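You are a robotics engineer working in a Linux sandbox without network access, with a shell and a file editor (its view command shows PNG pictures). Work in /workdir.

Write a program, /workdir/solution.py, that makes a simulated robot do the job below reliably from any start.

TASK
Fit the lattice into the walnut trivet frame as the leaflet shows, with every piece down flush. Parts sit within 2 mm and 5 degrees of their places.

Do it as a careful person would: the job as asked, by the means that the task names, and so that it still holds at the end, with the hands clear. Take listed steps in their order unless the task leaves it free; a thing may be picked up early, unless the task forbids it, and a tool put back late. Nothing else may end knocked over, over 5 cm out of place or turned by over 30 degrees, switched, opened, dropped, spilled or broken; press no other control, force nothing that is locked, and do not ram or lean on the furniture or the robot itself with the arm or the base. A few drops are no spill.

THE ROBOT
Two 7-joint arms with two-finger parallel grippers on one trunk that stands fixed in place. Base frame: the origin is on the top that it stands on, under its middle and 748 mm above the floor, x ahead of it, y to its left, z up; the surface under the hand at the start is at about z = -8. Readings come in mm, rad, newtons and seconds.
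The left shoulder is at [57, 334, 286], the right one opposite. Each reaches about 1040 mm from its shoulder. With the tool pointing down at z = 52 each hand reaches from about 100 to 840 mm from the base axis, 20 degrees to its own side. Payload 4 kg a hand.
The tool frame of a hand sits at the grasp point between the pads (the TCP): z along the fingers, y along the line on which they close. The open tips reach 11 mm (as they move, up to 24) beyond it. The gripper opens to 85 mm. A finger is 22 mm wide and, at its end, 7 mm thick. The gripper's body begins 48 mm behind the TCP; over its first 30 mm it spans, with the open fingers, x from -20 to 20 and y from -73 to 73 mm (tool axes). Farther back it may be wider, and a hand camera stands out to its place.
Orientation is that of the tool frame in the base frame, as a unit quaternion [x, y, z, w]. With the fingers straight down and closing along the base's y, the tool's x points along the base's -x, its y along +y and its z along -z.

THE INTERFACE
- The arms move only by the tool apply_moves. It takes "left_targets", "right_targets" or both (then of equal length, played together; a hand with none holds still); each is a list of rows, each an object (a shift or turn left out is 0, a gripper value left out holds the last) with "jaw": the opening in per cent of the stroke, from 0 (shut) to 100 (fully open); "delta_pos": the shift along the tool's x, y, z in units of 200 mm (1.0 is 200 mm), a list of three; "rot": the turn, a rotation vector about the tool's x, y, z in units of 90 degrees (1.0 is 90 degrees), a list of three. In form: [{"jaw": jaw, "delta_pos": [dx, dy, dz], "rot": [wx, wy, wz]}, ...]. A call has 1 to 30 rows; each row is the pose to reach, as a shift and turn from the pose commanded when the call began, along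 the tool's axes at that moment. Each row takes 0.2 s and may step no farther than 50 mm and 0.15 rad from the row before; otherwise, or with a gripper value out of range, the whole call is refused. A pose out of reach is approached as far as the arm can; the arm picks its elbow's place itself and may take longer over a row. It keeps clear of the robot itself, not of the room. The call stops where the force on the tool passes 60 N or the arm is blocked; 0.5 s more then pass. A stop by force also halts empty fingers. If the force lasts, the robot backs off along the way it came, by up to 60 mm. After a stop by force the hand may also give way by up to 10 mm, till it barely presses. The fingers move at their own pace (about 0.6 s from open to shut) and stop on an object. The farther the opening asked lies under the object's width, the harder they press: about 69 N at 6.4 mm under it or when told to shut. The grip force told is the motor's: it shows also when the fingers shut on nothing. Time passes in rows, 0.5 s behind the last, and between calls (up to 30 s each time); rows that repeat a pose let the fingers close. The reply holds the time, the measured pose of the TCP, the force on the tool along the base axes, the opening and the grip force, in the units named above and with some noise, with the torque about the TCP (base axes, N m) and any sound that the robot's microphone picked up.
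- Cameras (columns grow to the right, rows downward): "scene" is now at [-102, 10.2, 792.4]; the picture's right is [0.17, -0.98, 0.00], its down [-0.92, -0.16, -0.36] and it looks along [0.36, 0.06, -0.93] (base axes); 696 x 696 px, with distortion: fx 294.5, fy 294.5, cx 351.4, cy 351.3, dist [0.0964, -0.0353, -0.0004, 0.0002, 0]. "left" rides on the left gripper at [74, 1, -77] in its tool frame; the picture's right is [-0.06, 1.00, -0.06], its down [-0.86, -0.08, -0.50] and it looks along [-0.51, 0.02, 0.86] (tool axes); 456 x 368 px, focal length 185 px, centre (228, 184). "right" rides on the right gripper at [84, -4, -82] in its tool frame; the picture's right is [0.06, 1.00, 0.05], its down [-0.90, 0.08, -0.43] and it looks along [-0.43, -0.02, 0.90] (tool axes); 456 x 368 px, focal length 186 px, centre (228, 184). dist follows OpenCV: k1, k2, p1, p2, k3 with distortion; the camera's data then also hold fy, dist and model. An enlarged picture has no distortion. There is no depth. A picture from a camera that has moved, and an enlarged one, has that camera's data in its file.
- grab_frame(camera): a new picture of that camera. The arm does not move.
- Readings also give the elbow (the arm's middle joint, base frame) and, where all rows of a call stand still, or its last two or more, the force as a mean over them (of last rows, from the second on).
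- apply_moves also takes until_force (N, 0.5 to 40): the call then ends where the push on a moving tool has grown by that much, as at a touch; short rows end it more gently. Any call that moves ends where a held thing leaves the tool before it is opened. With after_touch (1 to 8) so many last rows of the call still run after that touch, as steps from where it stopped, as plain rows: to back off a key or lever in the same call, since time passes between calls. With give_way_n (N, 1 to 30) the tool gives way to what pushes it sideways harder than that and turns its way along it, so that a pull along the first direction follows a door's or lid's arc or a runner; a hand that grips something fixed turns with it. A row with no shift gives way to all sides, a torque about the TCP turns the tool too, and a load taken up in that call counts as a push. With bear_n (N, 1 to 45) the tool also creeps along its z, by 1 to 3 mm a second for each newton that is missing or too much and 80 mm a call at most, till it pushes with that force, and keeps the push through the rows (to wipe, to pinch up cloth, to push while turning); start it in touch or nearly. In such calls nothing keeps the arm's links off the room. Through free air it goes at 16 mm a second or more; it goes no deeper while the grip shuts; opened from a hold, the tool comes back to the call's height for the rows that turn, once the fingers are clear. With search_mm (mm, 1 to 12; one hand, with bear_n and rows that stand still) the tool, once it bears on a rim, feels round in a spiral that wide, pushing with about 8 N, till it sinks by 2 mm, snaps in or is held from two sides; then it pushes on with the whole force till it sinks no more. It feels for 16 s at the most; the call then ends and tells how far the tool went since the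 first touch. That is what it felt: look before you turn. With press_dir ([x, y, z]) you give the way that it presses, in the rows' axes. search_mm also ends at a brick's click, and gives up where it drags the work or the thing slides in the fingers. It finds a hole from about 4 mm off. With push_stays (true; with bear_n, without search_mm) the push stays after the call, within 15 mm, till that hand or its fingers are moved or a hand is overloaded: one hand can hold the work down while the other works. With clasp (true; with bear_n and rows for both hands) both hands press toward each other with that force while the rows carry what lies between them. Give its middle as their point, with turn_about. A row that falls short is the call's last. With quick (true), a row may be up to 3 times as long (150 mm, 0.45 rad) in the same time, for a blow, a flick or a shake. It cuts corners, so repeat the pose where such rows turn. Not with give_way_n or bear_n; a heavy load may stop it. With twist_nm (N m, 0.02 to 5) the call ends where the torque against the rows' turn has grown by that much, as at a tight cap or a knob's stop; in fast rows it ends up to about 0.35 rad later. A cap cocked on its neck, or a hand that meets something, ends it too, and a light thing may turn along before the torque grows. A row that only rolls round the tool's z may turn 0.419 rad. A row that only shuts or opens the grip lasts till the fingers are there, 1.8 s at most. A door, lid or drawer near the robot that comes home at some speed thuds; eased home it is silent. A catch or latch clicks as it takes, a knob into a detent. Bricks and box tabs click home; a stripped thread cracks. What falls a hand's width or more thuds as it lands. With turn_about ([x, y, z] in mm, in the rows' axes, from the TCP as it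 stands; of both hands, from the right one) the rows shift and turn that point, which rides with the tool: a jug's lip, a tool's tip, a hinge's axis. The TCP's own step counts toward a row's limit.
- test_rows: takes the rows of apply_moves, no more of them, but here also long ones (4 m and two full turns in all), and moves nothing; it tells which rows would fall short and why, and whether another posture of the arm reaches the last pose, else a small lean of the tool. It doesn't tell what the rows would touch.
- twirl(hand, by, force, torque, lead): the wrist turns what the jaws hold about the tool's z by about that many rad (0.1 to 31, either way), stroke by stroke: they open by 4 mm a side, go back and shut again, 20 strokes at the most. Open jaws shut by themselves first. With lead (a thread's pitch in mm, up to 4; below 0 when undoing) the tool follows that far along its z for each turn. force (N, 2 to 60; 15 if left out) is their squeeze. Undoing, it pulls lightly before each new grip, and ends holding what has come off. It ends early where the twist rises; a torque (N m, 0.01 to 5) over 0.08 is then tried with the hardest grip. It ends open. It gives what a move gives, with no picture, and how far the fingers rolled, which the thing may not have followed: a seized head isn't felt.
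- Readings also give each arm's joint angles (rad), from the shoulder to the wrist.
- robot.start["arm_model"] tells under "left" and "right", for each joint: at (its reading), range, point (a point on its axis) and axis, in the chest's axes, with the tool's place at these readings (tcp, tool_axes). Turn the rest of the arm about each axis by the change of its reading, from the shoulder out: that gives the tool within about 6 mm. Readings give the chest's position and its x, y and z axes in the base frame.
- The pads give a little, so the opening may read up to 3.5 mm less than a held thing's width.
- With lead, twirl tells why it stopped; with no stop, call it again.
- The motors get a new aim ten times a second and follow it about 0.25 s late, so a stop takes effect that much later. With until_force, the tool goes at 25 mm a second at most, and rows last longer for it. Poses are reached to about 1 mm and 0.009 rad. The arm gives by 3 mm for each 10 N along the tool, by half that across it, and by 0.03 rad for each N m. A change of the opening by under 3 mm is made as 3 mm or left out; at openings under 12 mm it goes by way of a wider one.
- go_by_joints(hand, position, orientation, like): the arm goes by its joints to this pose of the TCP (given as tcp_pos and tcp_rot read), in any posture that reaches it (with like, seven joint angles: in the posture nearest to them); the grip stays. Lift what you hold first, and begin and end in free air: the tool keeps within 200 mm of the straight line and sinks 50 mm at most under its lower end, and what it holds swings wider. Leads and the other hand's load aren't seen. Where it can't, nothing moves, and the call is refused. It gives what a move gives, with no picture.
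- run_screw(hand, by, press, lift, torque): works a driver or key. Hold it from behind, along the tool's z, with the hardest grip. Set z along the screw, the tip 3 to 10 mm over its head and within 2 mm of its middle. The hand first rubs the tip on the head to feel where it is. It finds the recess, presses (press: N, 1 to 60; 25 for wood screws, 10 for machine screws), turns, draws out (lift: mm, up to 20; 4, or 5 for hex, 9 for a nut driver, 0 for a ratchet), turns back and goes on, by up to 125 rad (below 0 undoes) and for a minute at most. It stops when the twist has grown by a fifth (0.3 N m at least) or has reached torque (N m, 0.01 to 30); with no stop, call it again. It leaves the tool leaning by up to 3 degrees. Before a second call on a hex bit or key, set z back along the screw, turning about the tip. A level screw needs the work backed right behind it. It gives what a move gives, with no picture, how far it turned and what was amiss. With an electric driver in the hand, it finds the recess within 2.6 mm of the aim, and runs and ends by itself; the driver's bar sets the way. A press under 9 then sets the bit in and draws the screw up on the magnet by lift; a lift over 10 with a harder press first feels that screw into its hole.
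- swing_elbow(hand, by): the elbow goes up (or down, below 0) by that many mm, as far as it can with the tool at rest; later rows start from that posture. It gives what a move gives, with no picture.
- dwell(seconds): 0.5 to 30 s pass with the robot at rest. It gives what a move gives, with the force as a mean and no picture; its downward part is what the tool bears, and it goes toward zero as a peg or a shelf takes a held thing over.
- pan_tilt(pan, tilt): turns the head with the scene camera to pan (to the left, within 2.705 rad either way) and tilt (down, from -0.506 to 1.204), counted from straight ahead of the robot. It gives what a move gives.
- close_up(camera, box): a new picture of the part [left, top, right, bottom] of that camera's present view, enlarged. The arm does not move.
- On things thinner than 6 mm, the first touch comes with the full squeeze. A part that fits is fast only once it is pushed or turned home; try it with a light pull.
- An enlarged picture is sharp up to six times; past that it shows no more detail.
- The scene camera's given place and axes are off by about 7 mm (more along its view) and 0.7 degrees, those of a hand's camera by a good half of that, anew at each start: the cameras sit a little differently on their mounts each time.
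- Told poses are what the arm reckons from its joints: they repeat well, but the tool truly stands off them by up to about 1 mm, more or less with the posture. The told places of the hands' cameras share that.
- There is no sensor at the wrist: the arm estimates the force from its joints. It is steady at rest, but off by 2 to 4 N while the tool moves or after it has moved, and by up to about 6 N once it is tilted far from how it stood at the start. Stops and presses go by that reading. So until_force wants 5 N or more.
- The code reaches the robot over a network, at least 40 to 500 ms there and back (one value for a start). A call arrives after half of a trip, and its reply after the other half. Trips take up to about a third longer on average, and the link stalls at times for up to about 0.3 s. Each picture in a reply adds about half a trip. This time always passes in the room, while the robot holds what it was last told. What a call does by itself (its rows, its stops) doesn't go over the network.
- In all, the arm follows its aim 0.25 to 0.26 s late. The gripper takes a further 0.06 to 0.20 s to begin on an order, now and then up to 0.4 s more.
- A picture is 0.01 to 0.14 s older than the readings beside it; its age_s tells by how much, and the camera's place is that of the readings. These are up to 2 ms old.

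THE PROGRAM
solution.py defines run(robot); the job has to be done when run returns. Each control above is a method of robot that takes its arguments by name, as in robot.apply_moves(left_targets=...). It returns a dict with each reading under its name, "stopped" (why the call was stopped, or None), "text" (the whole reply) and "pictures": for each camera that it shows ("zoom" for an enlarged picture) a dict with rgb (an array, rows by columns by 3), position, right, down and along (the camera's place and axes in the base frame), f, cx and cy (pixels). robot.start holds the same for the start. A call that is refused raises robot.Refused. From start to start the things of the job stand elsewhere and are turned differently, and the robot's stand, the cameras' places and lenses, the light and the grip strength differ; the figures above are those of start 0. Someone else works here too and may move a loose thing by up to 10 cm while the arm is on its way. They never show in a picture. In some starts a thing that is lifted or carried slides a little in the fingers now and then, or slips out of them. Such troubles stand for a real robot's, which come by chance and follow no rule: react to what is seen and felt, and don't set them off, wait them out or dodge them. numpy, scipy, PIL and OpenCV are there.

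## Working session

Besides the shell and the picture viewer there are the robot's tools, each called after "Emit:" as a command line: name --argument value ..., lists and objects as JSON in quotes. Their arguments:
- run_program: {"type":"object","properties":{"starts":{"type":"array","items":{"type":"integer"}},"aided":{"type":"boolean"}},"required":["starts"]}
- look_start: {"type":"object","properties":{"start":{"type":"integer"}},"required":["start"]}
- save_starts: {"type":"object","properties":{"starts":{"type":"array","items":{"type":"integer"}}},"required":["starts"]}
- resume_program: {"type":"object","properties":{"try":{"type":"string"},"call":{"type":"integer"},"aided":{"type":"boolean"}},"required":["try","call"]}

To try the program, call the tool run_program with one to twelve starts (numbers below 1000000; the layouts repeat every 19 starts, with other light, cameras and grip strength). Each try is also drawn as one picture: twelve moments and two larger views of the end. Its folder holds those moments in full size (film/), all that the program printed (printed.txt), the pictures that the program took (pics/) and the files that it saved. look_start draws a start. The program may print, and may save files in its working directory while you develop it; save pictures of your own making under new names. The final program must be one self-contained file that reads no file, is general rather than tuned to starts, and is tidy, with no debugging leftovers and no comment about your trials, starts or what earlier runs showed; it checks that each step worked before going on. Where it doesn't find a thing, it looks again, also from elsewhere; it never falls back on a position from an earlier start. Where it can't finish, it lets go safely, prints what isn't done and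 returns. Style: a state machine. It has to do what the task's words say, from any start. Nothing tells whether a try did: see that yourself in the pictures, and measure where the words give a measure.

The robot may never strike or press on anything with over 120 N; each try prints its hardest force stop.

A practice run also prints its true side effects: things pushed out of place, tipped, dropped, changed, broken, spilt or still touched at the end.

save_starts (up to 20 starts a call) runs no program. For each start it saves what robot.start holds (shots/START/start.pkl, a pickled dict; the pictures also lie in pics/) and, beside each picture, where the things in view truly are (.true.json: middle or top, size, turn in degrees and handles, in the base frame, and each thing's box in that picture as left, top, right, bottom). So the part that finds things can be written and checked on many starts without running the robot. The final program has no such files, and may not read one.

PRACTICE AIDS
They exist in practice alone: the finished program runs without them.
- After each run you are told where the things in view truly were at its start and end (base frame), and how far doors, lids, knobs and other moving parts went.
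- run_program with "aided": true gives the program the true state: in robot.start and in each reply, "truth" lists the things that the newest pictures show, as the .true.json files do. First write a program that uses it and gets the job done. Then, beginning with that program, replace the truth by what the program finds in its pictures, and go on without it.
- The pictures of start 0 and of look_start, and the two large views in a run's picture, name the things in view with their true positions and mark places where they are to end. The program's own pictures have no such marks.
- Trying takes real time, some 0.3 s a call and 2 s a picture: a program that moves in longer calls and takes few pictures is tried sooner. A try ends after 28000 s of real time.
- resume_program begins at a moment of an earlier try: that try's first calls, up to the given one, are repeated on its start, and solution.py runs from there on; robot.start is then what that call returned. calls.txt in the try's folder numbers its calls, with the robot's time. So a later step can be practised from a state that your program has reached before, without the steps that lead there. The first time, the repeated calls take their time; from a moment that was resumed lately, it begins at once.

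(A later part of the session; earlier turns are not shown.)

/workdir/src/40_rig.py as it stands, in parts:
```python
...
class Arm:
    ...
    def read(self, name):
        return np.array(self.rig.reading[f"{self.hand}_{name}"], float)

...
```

Emit:
run_program --starts '[1,2,3,4,5,6,7,8,19,22,23,27]' --aided true

```text
start 1: the program ran to its end; ended at 585 s after 634 calls; force stops 0; side effects: none; picture: runs/012_start1/film.png
truly, at the start (base frame, mm): long lattice strip middle [176.0, 26.0, 6.0], turned -70.0 degrees; long lattice strip middle [505.0, 283.0, 6.0], turned 79.0 degrees; long lattice strip middle [339.0, 316.0, 15.0], turned 110.0 degrees; long lattice strip middle [390.0, 335.0, 15.0], turned 110.0 degrees; cherry corner brace middle [192.0, -357.0, 6.0], turned -144.0 degrees; cherry corner brace middle [451.0, -219.0, 11.0], turned -138.0 degrees; cherry corner brace middle [120.0, -126.0, 6.0], turned 116.0 degrees; cherry corner brace middle [500.0, -355.0, 6.0], turned -170.0 degrees; red notched brace middle [192.0, -127.0, 6.0], turned -89.0 degrees; red notched brace middle [395.0, -356.0, 15.0], turned 88.0 degrees; trivet leaflet middle [664.0, 21.0, 136.0], turned -87.0 degrees; brace holder middle [338.0, -298.0, 4.0], turned -92.0 degrees; walnut trivet frame middle [358.0, -15.0, 21.0], turned -88.0 degrees
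truly, at the end (base frame, mm): long lattice strip middle [324.0, -16.0, 24.0], turned -88.0 degrees; long lattice strip middle [391.0, -14.0, 24.0], turned 92.0 degrees; long lattice strip middle [358.0, -48.0, 24.0], turned 1.0 degrees; long lattice strip middle [356.0, 19.0, 24.0], turned 2.0 degrees; cherry corner brace middle [292.0, -83.0, 24.0], turned 137.0 degrees; cherry corner brace middle [422.0, 54.0, 24.0], turned -43.0 degrees; cherry corner brace middle [289.0, 50.0, 24.0], turned -133.0 degrees; cherry corner brace middle [426.0, -80.0, 24.0], turned -134.0 degrees; red notched brace middle [358.0, -15.0, 24.0], turned -43.0 degrees; red notched brace middle [358.0, -15.0, 24.0], turned 47.0 degrees
The far lower strip is in.
The near lower strip is in.
The left upper strip is in.
The right upper strip is in.
The lower red brace is in.
The upper red brace is in.
The far left corner brace is in.
The far right corner brace is in.
The near left corner brace is in.
The near right corner brace is in.
Done: every piece is in and down flush.

start 2: the program ran to its end; ended at 605 s after 603 calls; force stops 0; side effects: none; picture: runs/012_start2/film.png
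truly, at the start (base frame, mm): long lattice strip middle [202.0, 387.0, 5.0], turned 33.0 degrees; long lattice strip middle [57.0, 155.0, 0.0], turned -108.0 degrees; long lattice strip middle [354.0, 324.0, 8.0], turned 81.0 degrees; long lattice strip middle [401.0, 317.0, 8.0], turned 81.0 degrees; cherry corner brace middle [126.0, 211.0, 0.0], turned -100.0 degrees; cherry corner brace middle [101.0, -195.0, 0.0], turned -119.0 degrees; cherry corner brace middle [339.0, -129.0, 5.0], turned 28.0 degrees; cherry corner brace middle [116.0, -21.0, 0.0], turned -13.0 degrees; red notched brace middle [342.0, -62.0, 0.0], turned 170.0 degrees; red notched brace middle [299.0, -242.0, 8.0], turned 91.0 degrees; trivet leaflet middle [534.0, -25.0, 114.0], turned -103.0 degrees; walnut trivet frame middle [277.0, 92.0, 13.0], turned -93.0 degrees; brace holder middle [247.0, -194.0, -2.0], turned -89.0 degrees; strip holder middle [331.0, 328.0, -2.0], turned -99.0 degrees
truly, at the end (base frame, mm): 
The far lower strip is in.
The near lower strip is in.
The left upper strip is in.
The right upper strip is in.
The lower red brace is in.
The upper red brace is in.
The far left corner brace is in.
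The far right corner brace is in.
The near left corner brace is in.
The near right corner brace is in.
Done: every piece is in and down flush.

start 3: the program ran to its end; ended at 635 s after 693 calls; force stops 0; side effects: none; picture: runs/012_start3/film.png
truly, at the start (base frame, mm): long lattice strip middle [471.0, 367.0, 2.0], turned 106.0 degrees; long lattice strip middle [189.0, 156.0, -4.0], turned 82.0 degrees; long lattice strip middle [344.0, 340.0, 12.0], turned 93.0 degrees; long lattice strip middle [395.0, 343.0, 12.0], turned 93.0 degrees; cherry corner brace middle [239.0, -62.0, 15.0], turned -165.0 degrees; cherry corner brace middle [492.0, -114.0, 2.0], turned -138.0 degrees; cherry corner brace middle [115.0, -170.0, 2.0], turned 86.0 degrees; cherry corner brace middle [236.0, -161.0, 2.0], turned 159.0 degrees; red notched brace middle [353.0, -128.0, 12.0], turned -165.0 degrees; red notched brace middle [436.0, -226.0, 12.0], turned 101.0 degrees; brace holder middle [371.0, -185.0, 1.0], turned -79.0 degrees; strip holder middle [318.0, 339.0, 1.0], turned -87.0 degrees; walnut trivet frame middle [354.0, 65.0, 17.0], turned -87.0 degrees; trivet leaflet middle [644.0, 86.0, 128.0], turned -89.0 degrees
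truly, at the end (base frame, mm): long lattice strip middle [385.0, 67.0, 20.0], turned 93.0 degrees; long lattice strip middle [322.0, 63.0, 20.0], turned 93.0 degrees; long lattice strip middle [355.0, 33.0, 20.0], turned 3.0 degrees; long lattice strip middle [352.0, 96.0, 20.0], turned 3.0 degrees; cherry corner brace middle [413.0, 132.0, 20.0], turned -42.0 degrees; cherry corner brace middle [287.0, 125.0, 20.0], turned -132.0 degrees; cherry corner brace middle [421.0, 5.0, 20.0], turned 48.0 degrees; cherry corner brace middle [294.0, -2.0, 20.0], turned -42.0 degrees; red notched brace middle [354.0, 64.0, 20.0], turned 138.0 degrees; red notched brace middle [354.0, 65.0, 20.0], turned 48.0 degrees
PICK: the part slipped out of the fingers
The far lower strip is in.
The near lower strip is in.
The left upper strip is in.
The right upper strip is in.
The lower red brace is in.
The upper red brace is in.
The far left corner brace is in.
The far right corner brace is in.
The near left corner brace is in.
The near right corner brace is in.
Done: every piece is in and down flush.

start 4: the program ran to its end; ended at 610 s after 721 calls; force stops 0; side effects: none; picture: runs/012_start4/film.png
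truly, at the start (base frame, mm): long lattice strip middle [215.0, 147.0, 3.0], turned -95.0 degrees; long lattice strip middle [333.0, 167.0, 12.0], turned 91.0 degrees; long lattice strip middle [382.0, 168.0, 12.0], turned 91.0 degrees; long lattice strip middle [430.0, 169.0, 12.0], turned 91.0 degrees; cherry corner brace middle [174.0, -363.0, 3.0], turned -100.0 degrees; cherry corner brace middle [499.0, -161.0, 15.0], turned 83.0 degrees; cherry corner brace middle [396.0, -249.0, 3.0], turned 153.0 degrees; cherry corner brace middle [270.0, -419.0, 3.0], turned 107.0 degrees; red notched brace middle [203.0, -168.0, 3.0], turned 39.0 degrees; red notched brace middle [463.0, -457.0, 12.0], turned 98.0 degrees; trivet leaflet middle [653.0, 16.0, 131.0], turned -77.0 degrees; brace holder middle [404.0, -414.0, 2.0], turned -82.0 degrees; walnut trivet frame middle [374.0, -83.0, 17.0], turned -86.0 degrees; strip holder middle [358.0, 167.0, 2.0], turned -89.0 degrees
truly, at the end (base frame, mm): long lattice strip middle [343.0, -85.0, 20.0], turned -86.0 degrees; long lattice strip middle [403.0, -82.0, 20.0], turned 94.0 degrees; long lattice strip middle [371.0, -54.0, 20.0], turned 4.0 degrees; long lattice strip middle [375.0, -113.0, 20.0], turned 4.0 degrees; cherry corner brace middle [309.0, -27.0, 20.0], turned -131.0 degrees; cherry corner brace middle [317.0, -148.0, 20.0], turned -41.0 degrees; cherry corner brace middle [429.0, -19.0, 20.0], turned 139.0 degrees; cherry corner brace middle [437.0, -140.0, 20.0], turned 49.0 degrees; red notched brace middle [373.0, -83.0, 20.0], turned 139.0 degrees; red notched brace middle [373.0, -83.0, 20.0], turned 48.0 degrees; brace holder middle [404.0, -414.0, 2.0], turned -82.0 degrees
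The far lower strip is in.
The near lower strip is in.
The left upper strip is in.
PICK: the part slipped out of the fingers
The right upper strip is in.
The lower red brace is in.
The upper red brace is in.
The far left corner brace is in.
The far right corner brace is in.
The near left corner brace is in.
The near right corner brace is in.
Done: every piece is in and down flush.

start 5: the program ran to its end; ended at 794 s after 923 calls; force stops 0; side effects: none; picture: runs/012_start5/film.png
truly, at the start (base frame, mm): long lattice strip middle [119.0, 148.0, 4.0], turned -20.0 degrees; long lattice strip middle [543.0, 173.0, 4.0], turned 103.0 degrees; long lattice strip middle [270.0, 274.0, 14.0], turned 99.0 degrees; long lattice strip middle [321.0, 282.0, 14.0], turned 99.0 degrees; cherry corner brace middle [248.0, -355.0, 13.0], turned -162.0 degrees; cherry corner brace middle [226.0, -57.0, 4.0], turned -70.0 degrees; cherry corner brace middle [327.0, -425.0, -2.0], turned -163.0 degrees; cherry corner brace middle [179.0, -127.0, -2.0], turned 96.0 degrees; red notched brace middle [513.0, -341.0, 4.0], turned -38.0 degrees; red notched brace middle [392.0, -350.0, 14.0], turned 90.0 degrees; walnut trivet frame middle [375.0, -24.0, 19.0], turned -90.0 degrees; brace holder middle [335.0, -296.0, 3.0], turned -90.0 degrees; strip holder middle [245.0, 270.0, 3.0], turned -81.0 degrees; trivet leaflet middle [677.0, -152.0, 125.0], turned -92.0 degrees
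truly, at the end (base frame, mm): long lattice strip middle [343.0, -23.0, 22.0], turned -90.0 degrees; long lattice strip middle [407.0, -23.0, 22.0], turned 90.0 degrees; long lattice strip middle [375.0, -55.0, 22.0], turned 180.0 degrees; long lattice strip middle [375.0, 9.0, 22.0], turned 0.0 degrees; cherry corner brace middle [311.0, -87.0, 22.0], turned -46.0 degrees; cherry corner brace middle [440.0, 41.0, 22.0], turned -46.0 degrees; cherry corner brace middle [311.0, 41.0, 22.0], turned -135.0 degrees; cherry corner brace middle [439.0, -87.0, 22.0], turned -135.0 degrees; red notched brace middle [375.0, -23.0, 22.0], turned -45.0 degrees; red notched brace middle [375.0, -23.0, 22.0], turned -135.0 degrees
The far lower strip is in.
The near lower strip is in.
PICK: the part slipped out of the fingers
The left upper strip is in.
The right upper strip is in.
The lower red brace is in.
The upper red brace is in.
INSERT: the part slipped out of the fingers
The far left corner brace is in.
The far right corner brace is in.
The near left corner brace is in.
PICK: the fingers didn't close on the part
The near right corner brace is in.
Done: every piece is in and down flush.

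start 6: the program ran to its end; ended at 941 s after 805 calls; force stops 0; side effects: none; picture: runs/012_start6/film.png
truly, at the start (base frame, mm): long lattice strip middle [245.0, 378.0, 14.0], turned 169.0 degrees; long lattice strip middle [335.0, 549.0, 15.0], turned -167.0 degrees; long lattice strip middle [481.0, 410.0, 19.0], turned 62.0 degrees; long lattice strip middle [529.0, 385.0, 19.0], turned 62.0 degrees; cherry corner brace middle [217.0, 44.0, 2.0], turned 94.0 degrees; cherry corner brace middle [364.0, -303.0, 2.0], turned -173.0 degrees; cherry corner brace middle [524.0, -142.0, 2.0], turned 147.0 degrees; cherry corner brace middle [192.0, -109.0, 9.0], turned 46.0 degrees; red notched brace middle [548.0, 127.0, 2.0], turned -113.0 degrees; red notched brace middle [425.0, -181.0, 19.0], turned 86.0 degrees; strip holder middle [458.0, 423.0, 8.0], turned -118.0 degrees; walnut trivet frame middle [382.0, 131.0, 25.0], turned -94.0 degrees; brace holder middle [369.0, -122.0, 8.0], turned -94.0 degrees; trivet leaflet middle [696.0, 148.0, 132.0], turned -93.0 degrees
truly, at the end (base frame, mm): long lattice strip middle [349.0, 133.0, 27.0], turned 87.0 degrees; long lattice strip middle [415.0, 129.0, 27.0], turned 86.0 degrees; long lattice strip middle [380.0, 98.0, 27.0], turned -3.0 degrees; long lattice strip middle [384.0, 164.0, 27.0], turned -3.0 degrees; cherry corner brace middle [312.0, 69.0, 27.0], turned -49.0 degrees; cherry corner brace middle [320.0, 201.0, 27.0], turned -139.0 degrees; cherry corner brace middle [445.0, 60.0, 27.0], turned 41.0 degrees; cherry corner brace middle [453.0, 193.0, 27.0], turned -48.0 degrees; red notched brace middle [382.0, 131.0, 27.0], turned -48.0 degrees;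 red notched brace middle [382.0, 131.0, 27.0], turned 41.0 degrees; strip holder middle [458.0, 423.0, 8.0], turned -118.0 degrees
The far lower strip is in.
The near lower strip is in.
The left upper strip is in.
The right upper strip is in.
The lower red brace is in.
The upper red brace is in.
The far left corner brace is in.
The far right corner brace is in.
HAND_OVER: the left arm has no clear way
The near left corner brace is in.
The near right corner brace is in.
Done: every piece is in and down flush.

start 7: the program ran to its end; ended at 695 s after 754 calls; force stops 0; side effects: none; picture: runs/012_start7/film.png
truly, at the start (base frame, mm): long lattice strip middle [-1.0, 515.0, 3.0], turned -65.0 degrees; long lattice strip middle [399.0, 628.0, -4.0], turned 88.0 degrees; long lattice strip middle [300.0, 558.0, 12.0], turned 95.0 degrees; long lattice strip middle [352.0, 563.0, 12.0], turned 95.0 degrees; cherry corner brace middle [146.0, 43.0, 3.0], turned 128.0 degrees; cherry corner brace middle [501.0, -160.0, 3.0], turned -105.0 degrees; cherry corner brace middle [186.0, -45.0, 3.0], turned 67.0 degrees; cherry corner brace middle [63.0, -128.0, 3.0], turned 47.0 degrees; red notched brace middle [427.0, -105.0, 3.0], turned 97.0 degrees; red notched brace middle [357.0, -65.0, 12.0], turned 98.0 degrees; brace holder middle [292.0, -19.0, 1.0], turned -82.0 degrees; walnut trivet frame middle [286.0, 243.0, 18.0], turned -85.0 degrees; strip holder middle [273.0, 556.0, 1.0], turned -85.0 degrees; trivet leaflet middle [563.0, 304.0, 120.0], turned -90.0 degrees
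truly, at the end (base frame, mm): 
The far lower strip is in.
The near lower strip is in.
The left upper strip is in.
The right upper strip is in.
The lower red brace is in.
The upper red brace is in.
The far left corner brace is in.
The far right corner brace is in.
The near left corner brace is in.
PICK: the left arm has no clear way
The near right corner brace is in.
Done: every piece is in and down flush.

start 8: the program ran to its end; ended at 1235 s after 1113 calls; force stops 0; side effects: none; picture: runs/012_start8/film.png
truly, at the start (base frame, mm): long lattice strip middle [199.0, 254.0, 2.0], turned 130.0 degrees; long lattice strip middle [228.0, 164.0, 2.0], turned 176.0 degrees; long lattice strip middle [342.0, -198.0, 10.0], turned 85.0 degrees; long lattice strip middle [388.0, -202.0, 10.0], turned 85.0 degrees; cherry corner brace middle [426.0, -198.0, -4.0], turned 94.0 degrees; cherry corner brace middle [293.0, -367.0, 2.0], turned 140.0 degrees; cherry corner brace middle [497.0, -99.0, -4.0], turned 100.0 degrees; cherry corner brace middle [154.0, -230.0, 2.0], turned -93.0 degrees; red notched brace middle [496.0, -198.0, 2.0], turned 161.0 degrees; red notched brace middle [343.0, 350.0, 10.0], turned -93.0 degrees; trivet leaflet middle [676.0, -27.0, 126.0], turned -95.0 degrees; strip holder middle [318.0, -197.0, 0.0], turned -95.0 degrees; walnut trivet frame middle [369.0, 18.0, 15.0], turned -95.0 degrees; brace holder middle [392.0, 299.0, 0.0], turned 87.0 degrees
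truly, at the end (base frame, mm): long lattice strip middle [341.0, 20.0, 18.0], turned -95.0 degrees; long lattice strip middle [398.0, 15.0, 18.0], turned 85.0 degrees; long lattice strip middle [372.0, 47.0, 18.0], turned -5.0 degrees; long lattice strip middle [367.0, -11.0, 18.0], turned 175.0 degrees; cherry corner brace middle [316.0, 80.0, 18.0], turned 40.0 degrees; cherry corner brace middle [432.0, 71.0, 18.0], turned -50.0 degrees; cherry corner brace middle [307.0, -35.0, 18.0], turned 131.0 degrees; cherry corner brace middle [423.0, -45.0, 18.0], turned 40.0 degrees; red notched brace middle [370.0, 18.0, 18.0], turned 130.0 degrees; red notched brace middle [370.0, 18.0, 18.0], turned -140.0 degrees
The far lower strip is in.
PICK: the part slipped out of the fingers
The near lower strip is in.
The left upper strip is in.
The right upper strip is in.
The lower red brace is in.
The upper red brace is in.
PICK: the part slipped out of the fingers
The far left corner brace is in.
INSERT: the part slipped out of the fingers
The far right corner brace is in.
The near left corner brace is in.
HAND_OVER: the left arm has no clear way
The near right corner brace is in.
Done: every piece is in and down flush.

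start 19: the program ran to its end; ended at 526 s after 616 calls; force stops 0; side effects: none; picture: runs/012_start19/film.png
truly, at the start (base frame, mm): long lattice strip middle [498.0, 164.0, 1.0], turned 94.0 degrees; long lattice strip middle [448.0, 364.0, 1.0], turned 110.0 degrees; long lattice strip middle [276.0, 293.0, 10.0], turned 99.0 degrees; long lattice strip middle [326.0, 301.0, 10.0], turned 99.0 degrees; cherry corner brace middle [212.0, -36.0, 1.0], turned 137.0 degrees; cherry corner brace middle [421.0, -142.0, 1.0], turned -3.0 degrees; cherry corner brace middle [231.0, -223.0, 1.0], turned -54.0 degrees; cherry corner brace middle [537.0, -317.0, 1.0], turned -175.0 degrees; red notched brace middle [237.0, -139.0, 10.0], turned -178.0 degrees; red notched brace middle [452.0, -323.0, 10.0], turned 102.0 degrees; brace holder middle [388.0, -284.0, 0.0], turned -78.0 degrees; walnut trivet frame middle [369.0, -5.0, 16.0], turned -83.0 degrees; trivet leaflet middle [642.0, 6.0, 119.0], turned -81.0 degrees; strip holder middle [251.0, 289.0, 0.0], turned -81.0 degrees
truly, at the end (base frame, mm): 
The far lower strip is in.
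The near lower strip is in.
The left upper strip is in.
The right upper strip is in.
The lower red brace is in.
The upper red brace is in.
The far left corner brace is in.
The far right corner brace is in.
The near left corner brace is in.
The near right corner brace is in.
Done: every piece is in and down flush.

start 22: the program ran to its end; ended at 796 s after 796 calls; force stops 0; side effects: none; picture: runs/012_start22/film.png
truly, at the start (base frame, mm): long lattice strip middle [471.0, 367.0, 2.0], turned 106.0 degrees; long lattice strip middle [188.0, 157.0, -4.0], turned 82.0 degrees; long lattice strip middle [344.0, 340.0, 12.0], turned 93.0 degrees; long lattice strip middle [395.0, 343.0, 12.0], turned 93.0 degrees; cherry corner brace middle [239.0, -62.0, 15.0], turned -165.0 degrees; cherry corner brace middle [492.0, -114.0, 2.0], turned -138.0 degrees; cherry corner brace middle [115.0, -170.0, 2.0], turned 86.0 degrees; cherry corner brace middle [236.0, -160.0, 2.0], turned 159.0 degrees; red notched brace middle [353.0, -128.0, 12.0], turned -165.0 degrees; red notched brace middle [436.0, -226.0, 12.0], turned 101.0 degrees; brace holder middle [371.0, -185.0, 1.0], turned -79.0 degrees; strip holder middle [318.0, 339.0, 1.0], turned -87.0 degrees; walnut trivet frame middle [354.0, 65.0, 17.0], turned -87.0 degrees; trivet leaflet middle [644.0, 87.0, 128.0], turned -89.0 degrees
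truly, at the end (base frame, mm): long lattice strip middle [386.0, 66.0, 20.0], turned 93.0 degrees; long lattice strip middle [323.0, 63.0, 20.0], turned -87.0 degrees; long lattice strip middle [356.0, 33.0, 20.0], turned 3.0 degrees; long lattice strip middle [352.0, 96.0, 20.0], turned 3.0 degrees; cherry corner brace middle [414.0, 131.0, 20.0], turned -42.0 degrees; cherry corner brace middle [288.0, 124.0, 20.0], turned -132.0 degrees; cherry corner brace middle [420.0, 5.0, 20.0], turned 48.0 degrees; cherry corner brace middle [295.0, -3.0, 20.0], turned -42.0 degrees; red notched brace middle [354.0, 65.0, 20.0], turned -42.0 degrees; red notched brace middle [354.0, 65.0, 20.0], turned 48.0 degrees
INSERT: the part slipped out of the fingers
The far lower strip is in.
PICK: the fingers didn't close on the part
The near lower strip is in.
The left upper strip is in.
The right upper strip is in.
The lower red brace is in.
The upper red brace is in.
The far left corner brace is in.
The far right corner brace is in.
The near left corner brace is in.
The near right corner brace is in.
Done: every piece is in and down flush.

start 23: the program ran to its end; ended at 834 s after 765 calls; force stops 0; side effects: none; picture: runs/012_start23/film.png
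truly, at the start (base frame, mm): long lattice strip middle [215.0, 147.0, 3.0], turned -95.0 degrees; long lattice strip middle [333.0, 167.0, 12.0], turned 91.0 degrees; long lattice strip middle [382.0, 168.0, 12.0], turned 91.0 degrees; long lattice strip middle [430.0, 169.0, 12.0], turned 91.0 degrees; cherry corner brace middle [174.0, -363.0, 3.0], turned -100.0 degrees; cherry corner brace middle [499.0, -161.0, 15.0], turned 83.0 degrees; cherry corner brace middle [396.0, -249.0, 3.0], turned 153.0 degrees; cherry corner brace middle [270.0, -419.0, 3.0], turned 107.0 degrees; red notched brace middle [203.0, -168.0, 3.0], turned 39.0 degrees; red notched brace middle [463.0, -457.0, 12.0], turned 98.0 degrees; trivet leaflet middle [653.0, 16.0, 131.0], turned -77.0 degrees; brace holder middle [404.0, -414.0, 2.0], turned -82.0 degrees; walnut trivet frame middle [374.0, -83.0, 17.0], turned -86.0 degrees; strip holder middle [358.0, 167.0, 2.0], turned -89.0 degrees
truly, at the end (base frame, mm): long lattice strip middle [344.0, -86.0, 20.0], turned -86.0 degrees; long lattice strip middle [403.0, -82.0, 20.0], turned 93.0 degrees; long lattice strip middle [371.0, -54.0, 20.0], turned 4.0 degrees; long lattice strip middle [375.0, -114.0, 20.0], turned 4.0 degrees; cherry corner brace middle [310.0, -28.0, 20.0], turned -132.0 degrees; cherry corner brace middle [317.0, -148.0, 20.0], turned -41.0 degrees; cherry corner brace middle [430.0, -20.0, 20.0], turned 139.0 degrees; cherry corner brace middle [437.0, -140.0, 20.0], turned 49.0 degrees; red notched brace middle [374.0, -84.0, 20.0], turned -41.0 degrees; red notched brace middle [374.0, -83.0, 20.0], turned 49.0 degrees; brace holder middle [403.0, -414.0, 2.0], turned -82.0 degrees
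The far lower strip is in.
The near lower strip is in.
The left upper strip is in.
PRESS: the right upper strip stands 1.3 mm proud
The right upper strip is in.
The lower red brace is in.
The upper red brace is in.
The far left corner brace is in.
The far right corner brace is in.
The near left corner brace is in.
The near right corner brace is in.
Done: every piece is in and down flush.

start 27: the program ran to its end; ended at 988 s after 704 calls; force stops 0; side effects: none; picture: runs/012_start27/film.png
truly, at the start (base frame, mm): long lattice strip middle [199.0, 254.0, 2.0], turned 130.0 degrees; long lattice strip middle [228.0, 164.0, 2.0], turned 176.0 degrees; long lattice strip middle [342.0, -199.0, 10.0], turned 85.0 degrees; long lattice strip middle [388.0, -202.0, 10.0], turned 85.0 degrees; cherry corner brace middle [429.0, -196.0, -4.0], turned 91.0 degrees; cherry corner brace middle [293.0, -367.0, 2.0], turned 140.0 degrees; cherry corner brace middle [501.0, -98.0, -4.0], turned 107.0 degrees; cherry corner brace middle [154.0, -230.0, 2.0], turned -93.0 degrees; red notched brace middle [496.0, -198.0, 2.0], turned 161.0 degrees; red notched brace middle [343.0, 350.0, 10.0], turned -93.0 degrees; trivet leaflet middle [676.0, -27.0, 126.0], turned -95.0 degrees; walnut trivet frame middle [369.0, 18.0, 15.0], turned -95.0 degrees; strip holder middle [318.0, -197.0, 0.0], turned -95.0 degrees; brace holder middle [392.0, 299.0, 0.0], turned 87.0 degrees
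truly, at the end (base frame, mm): long lattice strip middle [341.0, 21.0, 18.0], turned 85.0 degrees; long lattice strip middle [398.0, 16.0, 18.0], turned 85.0 degrees; long lattice strip middle [367.0, -10.0, 18.0], turned 175.0 degrees; long lattice strip middle [372.0, 47.0, 18.0], turned 175.0 degrees; cherry corner brace middle [307.0, -34.0, 18.0], turned -50.0 degrees; cherry corner brace middle [432.0, 71.0, 18.0], turned 130.0 degrees; cherry corner brace middle [317.0, 81.0, 18.0], turned 41.0 degrees; cherry corner brace middle [422.0, -44.0, 18.0], turned -140.0 degrees; red notched brace middle [370.0, 19.0, 18.0], turned 130.0 degrees; red notched brace middle [370.0, 19.0, 18.0], turned 41.0 degrees
The far lower strip is in.
The near lower strip is in.
The left upper strip is in.
The right upper strip is in.
The lower red brace is in.
The upper red brace is in.
The far left corner brace is in.
The far right corner brace is in.
The near left corner brace is in.
The near right corner brace is in.
Done: every piece is in and down flush.
```

```bash
cd /workdir; cat > dev/stat.py <<'E'
import sys,glob,re,numpy as np
run=sys.argv[1]
for f in sorted(glob.glob(f'/workdir/runs/{run}_*/o.txt'),key=lambda f:int(f.split('start')[-1].split('/')[0])):
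    L=open(f).read().split('\n')
    def vals(tag,i): return [float(l.split()[i]) for l in L if len(l.split())>i and l.split()[1]==tag]
    fr=[float(re.findall(r'\[([\d.]+)',l)[0]) for l in L if ' frame [' in l]
    cnt=lambda s:sum(l.startswith(s) for l in L)
    print(f.split('/')[-2][4:].ljust(11),'pre %.2f load %.2f multi %d frame %.2f seat %.2f proud %.1f..%.1f'%(min(vals('pre',2),default=0),min(vals('load',2),default=0),sum(v>1 for v in vals('load',3)),min(fr,default=0),min(vals('seated',2),default=0),min(vals('seated',3),default=0),max(vals('seated',3),default=0)),
      'downF',sum('down False' in l for l in L),'more',sum(' more ' in l for l in L),*[f'{s[:4]} {cnt(s)}' for s in('SURVEY','HAND','DRAG','PUT','RECOVER')],'refused',sum('refused' in l for l in L),'cpu',int(max([float(l.split()[1]) for l in L if l.startswith('  cpu')],default=0)))
E
python3 dev/stat.py 012; for s in 3 4 5 8 22; do echo == $s; grep -B4 -A3 '!!' runs/012_start$s/o.txt | grep -v '^RECOVER\|^SURVEY\|survey \[' | cut -c1-260; done
```

```text
start1      pre 0.85 load 0.78 multi 0 frame 0.70 seat 0.81 proud -1.0..0.2 downF 0 more 0 SURV 2 HAND 0 DRAG 0 PUT 0 RECO 0 refused 0 cpu 15
start2      pre 0.77 load 0.73 multi 1 frame 0.72 seat 0.79 proud -0.8..0.2 downF 0 more 0 SURV 2 HAND 0 DRAG 0 PUT 0 RECO 0 refused 0 cpu 13
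start3      pre 0.77 load 0.77 multi 0 frame 0.76 seat 0.80 proud -0.5..0.5 downF 0 more 0 SURV 3 HAND 1 DRAG 0 PUT 0 RECO 1 refused 0 cpu 15
start4      pre 0.84 load 0.76 multi 0 frame 0.66 seat 0.81 proud -0.2..0.9 downF 0 more 0 SURV 3 HAND 0 DRAG 0 PUT 0 RECO 1 refused 0 cpu 8
start5      pre 0.76 load 0.70 multi 2 frame 0.61 seat 0.78 proud -1.2..0.3 downF 0 more 0 SURV 5 HAND 4 DRAG 0 PUT 0 RECO 3 refused 0 cpu 18
start6      pre 0.78 load 0.75 multi 0 frame 0.67 seat 0.79 proud -1.1..-0.3 downF 0 more 0 SURV 3 HAND 5 DRAG 1 PUT 0 RECO 1 refused 4 cpu 17
start7      pre 0.73 load 0.70 multi 2 frame 0.72 seat 0.77 proud -1.4..0.7 downF 0 more 0 SURV 3 HAND 1 DRAG 0 PUT 0 RECO 1 refused 0 cpu 18
start8      pre 0.83 load 0.75 multi 0 frame 0.65 seat 0.76 proud -0.3..0.5 downF 0 more 2 SURV 6 HAND 6 DRAG 1 PUT 0 RECO 4 refused 5 cpu 52
start19     pre 0.83 load 0.73 multi 0 frame 0.67 seat 0.78 proud -0.4..0.7 downF 0 more 0 SURV 2 HAND 0 DRAG 0 PUT 0 RECO 0 refused 0 cpu 8
start22     pre 0.77 load 0.73 multi 1 frame 0.73 seat 0.76 proud -2.6..-1.3 downF 0 more 0 SURV 4 HAND 2 DRAG 0 PUT 0 RECO 2 refused 1 cpu 19
start23     pre 0.73 load 0.76 multi 0 frame 0.64 seat 0.78 proud 0.1..1.3 downF 0 more 0 SURV 4 HAND 0 DRAG 0 PUT 1 RECO 1 refused 0 cpu 13
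start27     pre 0.84 load 0.74 multi 1 frame 0.72 seat 0.76 proud -0.7..-0.1 downF 1 more 0 SURV 3 HAND 2 DRAG 1 PUT 0 RECO 0 refused 0 cpu 17
== 3
PICK t=80
  003 pre 0.88 <-0.4 0.3 -0.1|-0.6 -0.0 0.0> F [0. 0. 1.] w 20.3
  004 at <0.3 0.2 -0.3|-0.2 -0.1 -0.2> F [-1. -2.  1.] w 20.3
     apply_moves ['stopped in row 5 (left hand): the held thing left the tool; the commanded pose is now the measured one']
  !! Setback('the part slipped out of the fingers') 
== 4
PICK t=242
  033 pre 0.94 <0.5 -0.2 0.2|-0.1 0.1 -0.0> F [-1. -4. -0.] w 19.9
  034 at <-0.2 -0.1 0.3|0.2 -0.1 0.1> F [ 0. -2.  2.] w 19.9
     apply_moves ['stopped in row 5 (right hand): the held thing left the tool; the commanded pose is now the measured one']
  !! Setback('the part slipped out of the fingers') 
== 5
PICK t=183
  023 pre 0.96 <-0.2 0.1 0.2|-0.7 -0.1 0.1> F [ 0. -0. -2.] w 20.1
  024 at <0.3 0.2 0.0|0.2 -0.2 0.2> F [-2.  0.  0.] w 20.1
     apply_moves ['stopped in row 5 (right hand): the held thing left the tool; the commanded pose is now the measured one']
  !! Setback('the part slipped out of the fingers') 
--
INSPECT t=427
  072 load 0.83 1 <0.0 0.3 0.1|-1.0 0.3 0.3> F [-0. -1. -1.] w 6.5
INSERT t=427
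     go_by_joints ['stopped (left hand): the held thing left the tool; the commanded pose is now the measured one']
  !! Setback('the part slipped out of the fingers') 
--
PICK t=640
  112 pre 0.84 <0.4 0.0 -0.6|-0.8 -0.1 0.1> F [-1. -1. -1.] w 34.6
  113 touch <-1.1 0.3 -0.4|0.0 -0.1 -0.0> F [-1. -2. -0.] w 34.6
  114 at <-1.5 0.3 -2.1|0.0 -0.1 -0.0> F [-1. -2. -2.] w 34.6
  !! Setback("the fingers didn't close on the part") 
== 8
PICK t=182
  013 pre 0.92 <0.0 -0.4 0.0|-0.3 0.0 -0.0> F [ 0. -3.  0.] w 20.1
  014 at <0.0 0.6 0.3|0.1 -0.1 -0.2> F [-0. -1.  2.] w 20.1
     apply_moves ['stopped in row 5 (right hand): the held thing left the tool; the commanded pose is now the measured one']
  !! Setback('the part slipped out of the fingers') 
--
PICK t=543
  070 pre 0.84 <0.1 -0.0 -0.2|0.4 -0.2 0.1> F [2. 0. 0.] w 20.1
  071 at <0.3 0.1 0.1|0.2 0.1 0.1> F [ 1. -2. -1.] w 20.1
     apply_moves ['stopped in row 5 (left hand): the held thing left the tool; the commanded pose is now the measured one']
  !! Setback('the part slipped out of the fingers') 
--
INSPECT t=720
  090 load 0.78 1 <0.0 0.2 -0.3|0.3 0.0 -0.1> F [-2. -5.  1.] w 5.7
INSERT t=720
     go_by_joints ['stopped (right hand): the held thing left the tool; the commanded pose is now the measured one']
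  !! Setback('the part slipped out of the fingers') 
--
    refused go_by_joints it found no way there; nothing moved
    refused go_by_joints it found no way there; nothing moved
    refused go_by_joints it found no way there; nothing moved
    refused go_by_joints it found no way there; nothing moved
  !! Setback('the left arm has no clear way') 
INSPECT t=1125
  132 load 0.75 1 <-0.2 -0.7 -0.1|-0.2 0.1 0.2> F [ 1. -2. -1.] w 17.5
== 22
INSPECT t=140
  005 load 0.88 1 <0.2 0.0 0.7|-0.4 0.0 -0.1> F [ 1.  2. -2.] w 6.0
INSERT t=140
     go_by_joints ['stopped (left hand): the held thing left the tool; the commanded pose is now the measured one']
  !! Setback('the part slipped out of the fingers') 
--
PICK t=273
  023 pre 0.93 <-0.4 0.0 -0.2|-0.6 -0.0 -0.0> F [ 1. -1. -1.] w 32.8
  024 touch <0.0 0.4 2.2|-0.1 -0.1 -0.2> F [ 1. -0.  1.] w 32.8
  025 at <-0.3 0.4 1.5|-0.1 -0.1 -0.2> F [ 1.  0. -1.] w 32.8
  !! Setback("the fingers didn't close on the part") 
```

```bash
cd /workdir && for s in 1 2 3 4 5 6 7 8 19 22 23 27; do echo "$s $(grep ' cal ' runs/012_start$s/o.txt | cut -c10-110)"; grep -A1 ' touch ' runs/012_start$s/o.txt | grep -v '^--' | cut -c1-75 | paste - -; done; grep -h -B1 -A1 'dragged' runs/012_*/o.txt | cut -c1-200; grep -B3 -A8 'down False' runs/012_start27/o.txt | cut -c1-200;  grep -B8 -A14 '!!' runs/012_start23/o.txt | cut -c1-200
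```

```text
1  [0.8  0.8  0.85 0.91 0.87 0.91 0.9  0.88 0.9 ] 1.07 <357.7 -14.4 34.6|0.0 -0.0 -88.5> F [-1. -2.  1.
2  [0.86 0.82 0.84 0.89 0.88 0.87 0.89 0.86 0.85] 0.94 <276.5 91.9 24.6|-0.0 0.0 -92.9> F [ 2. -1. -2.]
3  [0.79 0.82 0.81 0.88 0.85 0.9  0.86 0.85 0.88] 1.02 <353.4 65.3 29.5|-0.0 0.0 -86.8> F [-1. -0. -2.]
  018 touch <0.4 0.2 1.2|0.1 0.3 -0.1> F [ 0. -0.  2.] w 33.3	  019 at <-0.5 0.0 1.2|0.2 0.0 -0.1> F [ 1. -0. -1.] w 33.3
4  [0.83 0.83 0.85 0.89 0.85 0.84 0.88 0.91 0.9 ] 0.97 <374.2 -82.4 28.3|0.0 0.0 -86.3> F [ 1. -1. -2.]
5  [0.78 0.78 0.83 0.87 0.83 0.88 0.87 0.87 0.88] 1.03 <374.9 -23.3 32.2|0.0 0.0 -90.3> F [-1. -4. -0.]
  038 touch <0.2 -0.0 3.3|-0.0 -0.0 -0.1> F [ 0. -0. -1.] w 33.8	  039 at <0.1 -0.2 1.3|-0.0 -0.0 -0.1> F [-2.  0. -1.] w 33.8
  085 touch <0.3 -0.4 1.2|0.2 0.0 0.2> F [-2. -1.  3.] w 33.8	  086 at <-0.1 -0.2 0.2|0.2 0.2 0.2> F [-2. -0.  1.] w 33.8
  099 touch <-0.0 -0.5 1.5|0.1 0.1 0.4> F [-0.  1.  2.] w 27.0	  100 at <-0.2 -0.4 0.7|0.0 0.2 0.4> F [-1.  0. -1.] w 27.0
  113 touch <-1.1 0.3 -0.4|0.0 -0.1 -0.0> F [-1. -2. -0.] w 34.6	  114 at <-1.5 0.3 -2.1|0.0 -0.1 -0.0> F [-1. -2. -2.] w 34.6
  118 touch <0.2 0.1 0.8|-0.3 0.4 -0.1> F [-2. -2.  4.] w 33.4	  119 at <0.3 0.1 0.8|-0.2 0.3 -0.1> F [-0. -2.  1.] w 33.4
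6  [0.85 0.8  0.8  0.91 0.82 0.88 0.88 0.85 0.75] 1.07 <382.2 130.8 38.0|0.0 0.0 -93.7> F [ 2. -1. -1.]
  044 touch <0.1 0.1 1.5|0.1 0.1 -0.0> F [ 0. -1.  2.] w 33.9	  045 at <0.1 0.2 1.5|-0.0 0.2 -0.0> F [ 0. -2.  1.] w 33.9
  076 touch <0.1 0.1 1.2|0.2 -0.1 0.1> F [-0.  1.  3.] w 33.9	  077 at <-0.0 -0.1 0.1|0.3 -0.0 0.1> F [-1.  1.  0.] w 33.9
  090 touch <0.1 -0.2 1.3|0.0 0.1 0.0> F [2. 0. 2.] w 33.9	  091 at <0.2 0.1 1.4|-0.1 0.1 0.0> F [2. 0. 1.] w 33.9
  110 touch <0.3 0.3 1.9|0.2 0.1 -0.2> F [-2.  0.  5.] w 34.3	  111 at <0.2 0.3 1.9|0.3 -0.1 -0.2> F [-2. -0.  2.] w 34.3
7  [0.79 0.82 0.84 0.86 0.85 0.88 0.89 0.87] 1.06 <285.4 243.0 30.4|-0.0 0.0 -84.9> F [-0.  0.  1.] w 8
  014 touch <0.1 0.1 1.1|0.1 -0.2 -0.1> F [ 0. -1.  5.] w 33.9	  015 at <0.1 0.1 1.1|0.1 -0.2 -0.1> F [ 1. -1.  2.] w 33.9
8  [0.82 0.81 0.81 0.9  0.85 0.91 0.92 0.89 0.89] 0.94 <369.1 17.9 25.8|-0.0 0.0 -94.7> F [ 2. -1.  1.]
  018 touch <0.2 0.9 0.6|-0.1 0.1 -0.1> F [ 0. -2.  4.] w 31.5	  019 at <0.2 0.4 0.6|-0.1 0.1 -0.1> F [ 0. -2.  2.] w 31.5
  084 touch <0.2 -0.2 1.0|-0.3 -0.1 0.0> F [0. 2. 3.] w 31.9	  085 at <0.2 -0.2 1.0|-0.3 -0.1 0.0> F [1. 1. 1.] w 31.9
  094 touch <0.4 -0.2 0.4|0.3 0.1 -0.1> F [2. 0. 5.] w 32.3	  095 at <0.4 -0.2 0.3|0.3 0.1 -0.1> F [2. 0. 3.] w 32.3
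  114 touch <0.5 0.5 0.7|-0.2 0.1 0.1> F [ 1. -3.  4.] w 31.5	  115 at <0.1 0.2 0.7|-0.2 0.1 0.1> F [ 2. -3.  3.] w 31.5
  128 touch <0.2 -0.3 3.1|0.1 0.2 -0.2> F [ 1. -0.  1.] w 31.9	  129 at <0.2 -0.3 1.6|0.1 0.3 -0.2> F [1. 0. 0.] w 31.9
19  [0.77 0.81 0.79 0.89 0.85 0.88 0.89 0.85 0.9 ] 1.00 <368.5 -5.2 27.6|-0.0 -0.0 -83.4> F [-2. -2. -2.
22  [0.81 0.8  0.76 0.88 0.81 0.88 0.85 0.84 0.87] 1.02 <352.9 65.3 30.6|-0.0 0.0 -86.7> F [-0.  1. -1.]
  009 touch <0.1 0.1 2.7|0.0 -0.2 0.2> F [-1.  1.  0.] w 33.1	  010 at <0.3 0.1 1.4|0.0 -0.2 0.2> F [-3.  2. -1.] w 33.1
  024 touch <0.0 0.4 2.2|-0.1 -0.1 -0.2> F [ 1. -0.  1.] w 32.8	  025 at <-0.3 0.4 1.5|-0.1 -0.1 -0.2> F [ 1.  0. -1.] w 32.8
  029 touch <-0.0 -0.1 1.9|0.1 0.1 -0.2> F [ 0. -1.  1.] w 33.5	  030 at <0.2 0.1 1.6|0.1 0.1 -0.2> F [ 0. -0. -1.] w 33.5
23  [0.79 0.77 0.86 0.82 0.79 0.82 0.84 0.92 0.88] 0.97 <373.9 -82.5 28.4|-0.0 -0.0 -86.3> F [-2.  1.  1
27  [0.85 0.77 0.78 0.89 0.86 0.87 0.88 0.88 0.86] 0.94 <368.8 17.6 26.6|-0.0 -0.0 -94.7> F [ 1. -0.  1.
  081 touch <-0.2 0.1 1.9|0.2 0.0 -0.1> F [0. 0. 2.] w 32.0	  082 at <-0.2 0.1 1.9|0.2 0.0 -0.1> F [ 1. -0.  1.] w 32.0
  099 touch <-0.3 -0.0 1.8|0.0 0.3 -0.0> F [-2.  1.  3.] w 32.8	  100 at <-0.3 -0.1 1.7|0.0 0.3 -0.0> F [-1.  1.  1.] w 32.8
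  094 drag [ 32.34 -13.39   0.  ] <-0.3 -0.7 0.1|0.1 -0.0 -0.0> F [2. 1. 1.] w 0.0
  095 dragged <33.2 10.2 0.2|0.2 -0.2 -0.0> F [-4.  3.  6.] w 0.0
SURVEY t=774
--
  105 drag [-18.48  -7.65   0.  ] <-0.0 -0.2 0.5|-0.0 0.1 -0.0> F [ 0. -0.  1.] w 0.0
  106 dragged <-18.5 -6.0 0.4|-0.0 0.1 -0.0> F [1. 0. 4.] w 0.0
SURVEY t=740
--
  107 drag [32.34 13.39  0.  ] <-0.0 -0.5 -0.7|0.0 -0.1 -0.1> F [ 0. -3. -2.] w 0.0
  108 dragged <32.1 10.6 -0.5|-0.0 -0.3 -0.0> F [-1. -4.  6.] w 0.0
SURVEY t=891
INSERT t=371
  036 frame [0.85 0.75 0.78] <-0.6 0.6 0.2|0.1 -0.1 -0.1> F [ 1.  1. -1.] w 5.5
  037 load 0.88 1 <0.3 -0.4 -0.9|-0.2 0.0 -0.0> F [ 1.  1. -1.] w 5.5
  038 down False <0.0 0.0 -0.5|0.0 0.0 0.0> <0.1 -0.5 -8.7|0.1 0.0 0.1> F [ 0.  1. -2.] w 5.5
  039 down True <0.0 0.0 -0.5|0.0 0.0 0.0> <-1.2 -0.4 -1.1|0.3 0.0 0.1> F [0. 2. 2.] w 5.5
PRESS t=398
  040 press <0.5 -0.4 0.1|0.1 -0.0 -0.1> F [-1.  2.  8.] w 0.0
  041 press <0.3 -0.6 -0.2|-0.0 0.0 -0.1> F [-2.  0. 11.] w 0.0
  042 frame [0.72 0.79] <-0.3 -0.1 0.4|-0.0 0.0 -0.1> F [-1.  3. -2.] w 0.0
  043 seated 0.91 -0.24 <-0.3 0.0 0.0|0.0 0.1 -0.2> F [-1.  3. -2.] w 0.0
CHOOSE t=414
  -> lower red brace right [ 496. -199.    2.] cost 0.1 off 0 lean -0 w 6 open 20
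  041 frame [0.74 0.7  0.77] <1.1 -0.2 0.2|0.0 -0.0 0.0> F [-1.  1. -0.] w 5.5
  042 load 0.91 1 <-0.2 -0.4 -0.7|0.1 -0.2 0.1> F [-1.  1. -0.] w 5.5
  043 down True <-0.0 0.0 -0.5|0.0 0.0 0.0> <0.2 -0.2 0.2|0.1 0.1 0.3> F [-1.  1. -0.] w 5.5
PRESS t=403
  044 press <0.0 0.1 -1.1|0.2 0.0 -0.0> F [-6. 10. 31.] w 0.0
  045 press <0.0 -0.0 -1.3|0.2 -0.1 -0.0> F [-8.  9. 27.] w 0.0
  046 frame [0.77 0.72] <1.1 0.1 0.0|0.0 -0.1 -0.0> F [-0.  1.  0.] w 0.0
  047 seated 0.88 1.32 <-0.4 0.3 -0.1|-0.2 -0.3 0.0> F [-0.  1.  0.] w 0.0
  !! Setback('the right upper strip stands 1.3 mm proud') 
RECOVER t=420
SURVEY t=420
  048 survey [0.72 0.74 0.76] 7 F [-2.  0. -0.] w 85.1
  parts s[ 375 -113   19] r[ 203 -168    3] c[ 271 -418    3] c[ 175 -362    3] c[ 396 -248    3] r[ 463 -456   11] c[ 500 -161   14]
  cpu 12
CHOOSE t=430
PRESS t=430
  050 press <0.5 0.0 -1.0|-0.2 -0.1 0.1> F [-6. 10. 30.] w 0.0
  051 press <0.1 0.1 -1.1|-0.2 -0.0 0.1> F [-8.  9. 28.] w 0.0
  052 frame [0.66 0.71] <1.3 -0.2 0.4|0.0 -0.0 -0.1> F [-2.  1. -0.] w 0.0
  053 seated 0.93 0.75 <0.1 0.2 -0.1|-0.1 0.4 -0.2> F [-2.  1. -0.] w 0.0
CHOOSE t=485
  -> lower red brace left [ 203. -168.    3.] cost 0.1 off 0 lean 0 w 6 open 20
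PICK t=485
```

```bash
cd /workdir && for s in 3 4 5 8 22; do echo == $s; grep 'parts\|!!\| more' runs/012_start$s/o.txt | tr -s ' ' | cut -c1-230; done; python3 - <<'E'
import glob,re,numpy as np
for f in sorted(glob.glob('/workdir/runs/012_*/o.txt')):
    for l in open(f):
        if ' load ' in l or ' pre ' in l:
            v=np.array([float(x) for x in re.findall(r'<(.*?)>',l)[0].replace('|',' ').split()])
            if np.abs(v[:3]).max()>1.6 or np.abs(v[3:]).max()>2.5: print(f[18:26],l.strip())
E
```

```text
== 3
 parts s[189 156 -4] c[ 491 -114 2] r[ 352 -128 12] c[ 114 -170 3] c[239 -62 15] s[344 340 12] s[471 367 2] c[ 236 -160 2] s[395 343 12] r[ 435 -226 12]
 !! Setback('the part slipped out of the fingers') 
 parts s[189 156 -4] c[ 491 -114 3] r[ 352 -128 12] c[ 114 -170 3] c[239 -62 15] s[344 340 12] s[468 366 2] c[ 236 -160 2] s[395 343 12] r[ 435 -226 12]
 parts 
== 4
 parts r[ 203 -168 3] s[334 167 12] s[215 147 3] c[ 271 -419 3] c[ 175 -362 3] s[382 168 12] c[ 396 -248 3] s[431 169 12] r[ 463 -456 11] c[ 500 -161 14]
 !! Setback('the part slipped out of the fingers') 
 parts r[ 204 -168 3] c[ 271 -418 3] c[ 175 -362 3] c[ 397 -248 3] s[430 170 12] r[ 464 -456 11] c[ 500 -161 14]
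 parts c[279 -26 6]
== 5
 parts c[ 327 -425 -2] c[ 179 -127 -2] c[ 248 -355 13] s[118 149 5] s[270 275 14] s[543 174 5] r[ 513 -341 5] s[321 283 14] r[ 392 -350 14] c[226 -57 5]
 !! Setback('the part slipped out of the fingers') 
 parts s[254 273 15] c[ 327 -425 -2] c[ 179 -127 -2] c[ 248 -355 13] r[ 513 -341 5] r[ 392 -350 14] c[226 -57 5] s[321 282 14]
 !! Setback('the part slipped out of the fingers') 
 parts c[ 327 -425 -2] c[ 179 -127 -2] c[ 327 -284 7] c[226 -57 5]
 !! Setback("the fingers didn't close on the part") 
 parts c[ 328 -280 8]
 parts 
== 8
 parts c[497 -99 -5] c[ 426 -198 -5] s[199 254 1] c[ 154 -230 1] r[343 351 10] s[228 164 1] r[ 496 -198 1] s[ 342 -198 10] s[ 388 -202 9] c[ 293 -367 1]
 !! Setback('the part slipped out of the fingers') 
 parts c[497 -99 -5] s[192 247 -5] c[ 426 -198 -5] c[ 154 -230 1] r[343 351 10] r[ 496 -198 1] s[ 342 -198 10] s[ 388 -202 9] c[ 293 -367 1]
 !! Setback('the part slipped out of the fingers') 
 parts c[ 168 -230 -5] c[497 -99 -5] c[ 426 -198 -5] c[ 293 -367 1]
 !! Setback('the part slipped out of the fingers') 
 parts c[ 168 -230 -5] c[ 426 -198 -5] c[393 113 8]
 110 more 1 F [-2. -2. 0.] w 85.1
 111 more 2 F [-2. -3. 2.] w 85.1
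 parts c[ 355 -138 10] c[ 449 -189 -5]
 !! Setback('the left arm has no clear way') 
 parts 
== 22
 parts s[187 157 -3] c[ 491 -114 4] r[ 352 -128 13] s[343 340 13] c[ 114 -171 4] s[471 367 4] c[239 -62 16] s[394 343 13] c[ 235 -161 4] r[ 435 -227 13]
 !! Setback('the part slipped out of the fingers') 
 parts s[485 278 -3] s[187 157 -3] c[ 491 -114 4] r[ 352 -128 13] s[343 340 13] c[ 114 -171 4] c[239 -62 16] s[394 343 13] c[ 235 -161 4] r[ 435 -227 13]
 !! Setback("the fingers didn't close on the part") 
 parts s[133 177 -3] c[ 491 -114 4] r[ 352 -128 13] s[343 340 13] c[ 114 -170 4] c[238 -62 16] s[394 343 13] c[ 235 -161 4] r[ 435 -227 13]
 parts 
start19/ 015 load 0.81 1 <1.8 -0.2 -0.9|-0.2 -0.0 0.1> F [ 0.  2. -1.] w 6.0
start19/ 072 load 0.73 1 <0.3 0.9 2.2|-0.4 0.7 1.0> F [-1.  1. -0.] w 6.0
start19/ 074 load 0.80 1 <-0.3 0.3 -1.8|-0.3 -1.0 -0.9> F [-0.  0.  1.] w 6.0
start22/ 045 load 0.88 1 <0.0 -1.0 2.8|-0.4 0.0 -0.1> F [ 0.  2. -2.] w 6.0
start23/ 090 pre 0.74 <-2.2 0.1 0.2|0.0 -0.0 0.1> F [-4.  1. -1.] w 20.0
start3/o 063 load 0.87 1 <-0.2 -0.1 2.0|-0.1 -0.3 0.2> F [-2.  1. -1.] w 6.0
start5/o 007 load 0.85 1 <0.4 1.0 -3.8|0.3 -0.2 -0.0> F [1. 0. 2.] w 6.1
start5/o 042 load 0.87 1 <-0.7 -2.8 -0.1|0.0 -0.1 2.7> F [-2. -0. -3.] w 19.8
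start5/o 103 load 0.86 3 <1.3 -4.2 0.2|0.2 0.3 -4.2> F [-0. -1. -2.] w 19.8
start5/o 107 load 0.80 1 <0.6 0.2 -3.8|0.1 -1.8 -0.3> F [-0. -0.  1.] w 6.1
start6/o 096 load 0.76 1 <-1.7 0.3 -0.1|-0.0 -0.3 -0.4> F [-0. -1. -2.] w 20.3
start7/o 088 load 0.70 50 <0.8 -0.1 -1.8|0.9 -4.4 -0.2> F [0. 0. 1.] w 6.2
start8/o 036 load 0.88 1 <-0.1 0.0 2.0|0.0 0.0 -0.0> F [ 1. -1. -1.] w 5.7
start8/o 078 load 0.78 1 <0.3 0.1 -1.9|-0.0 -0.2 -0.1> F [-1. -2.  0.] w 5.7
```

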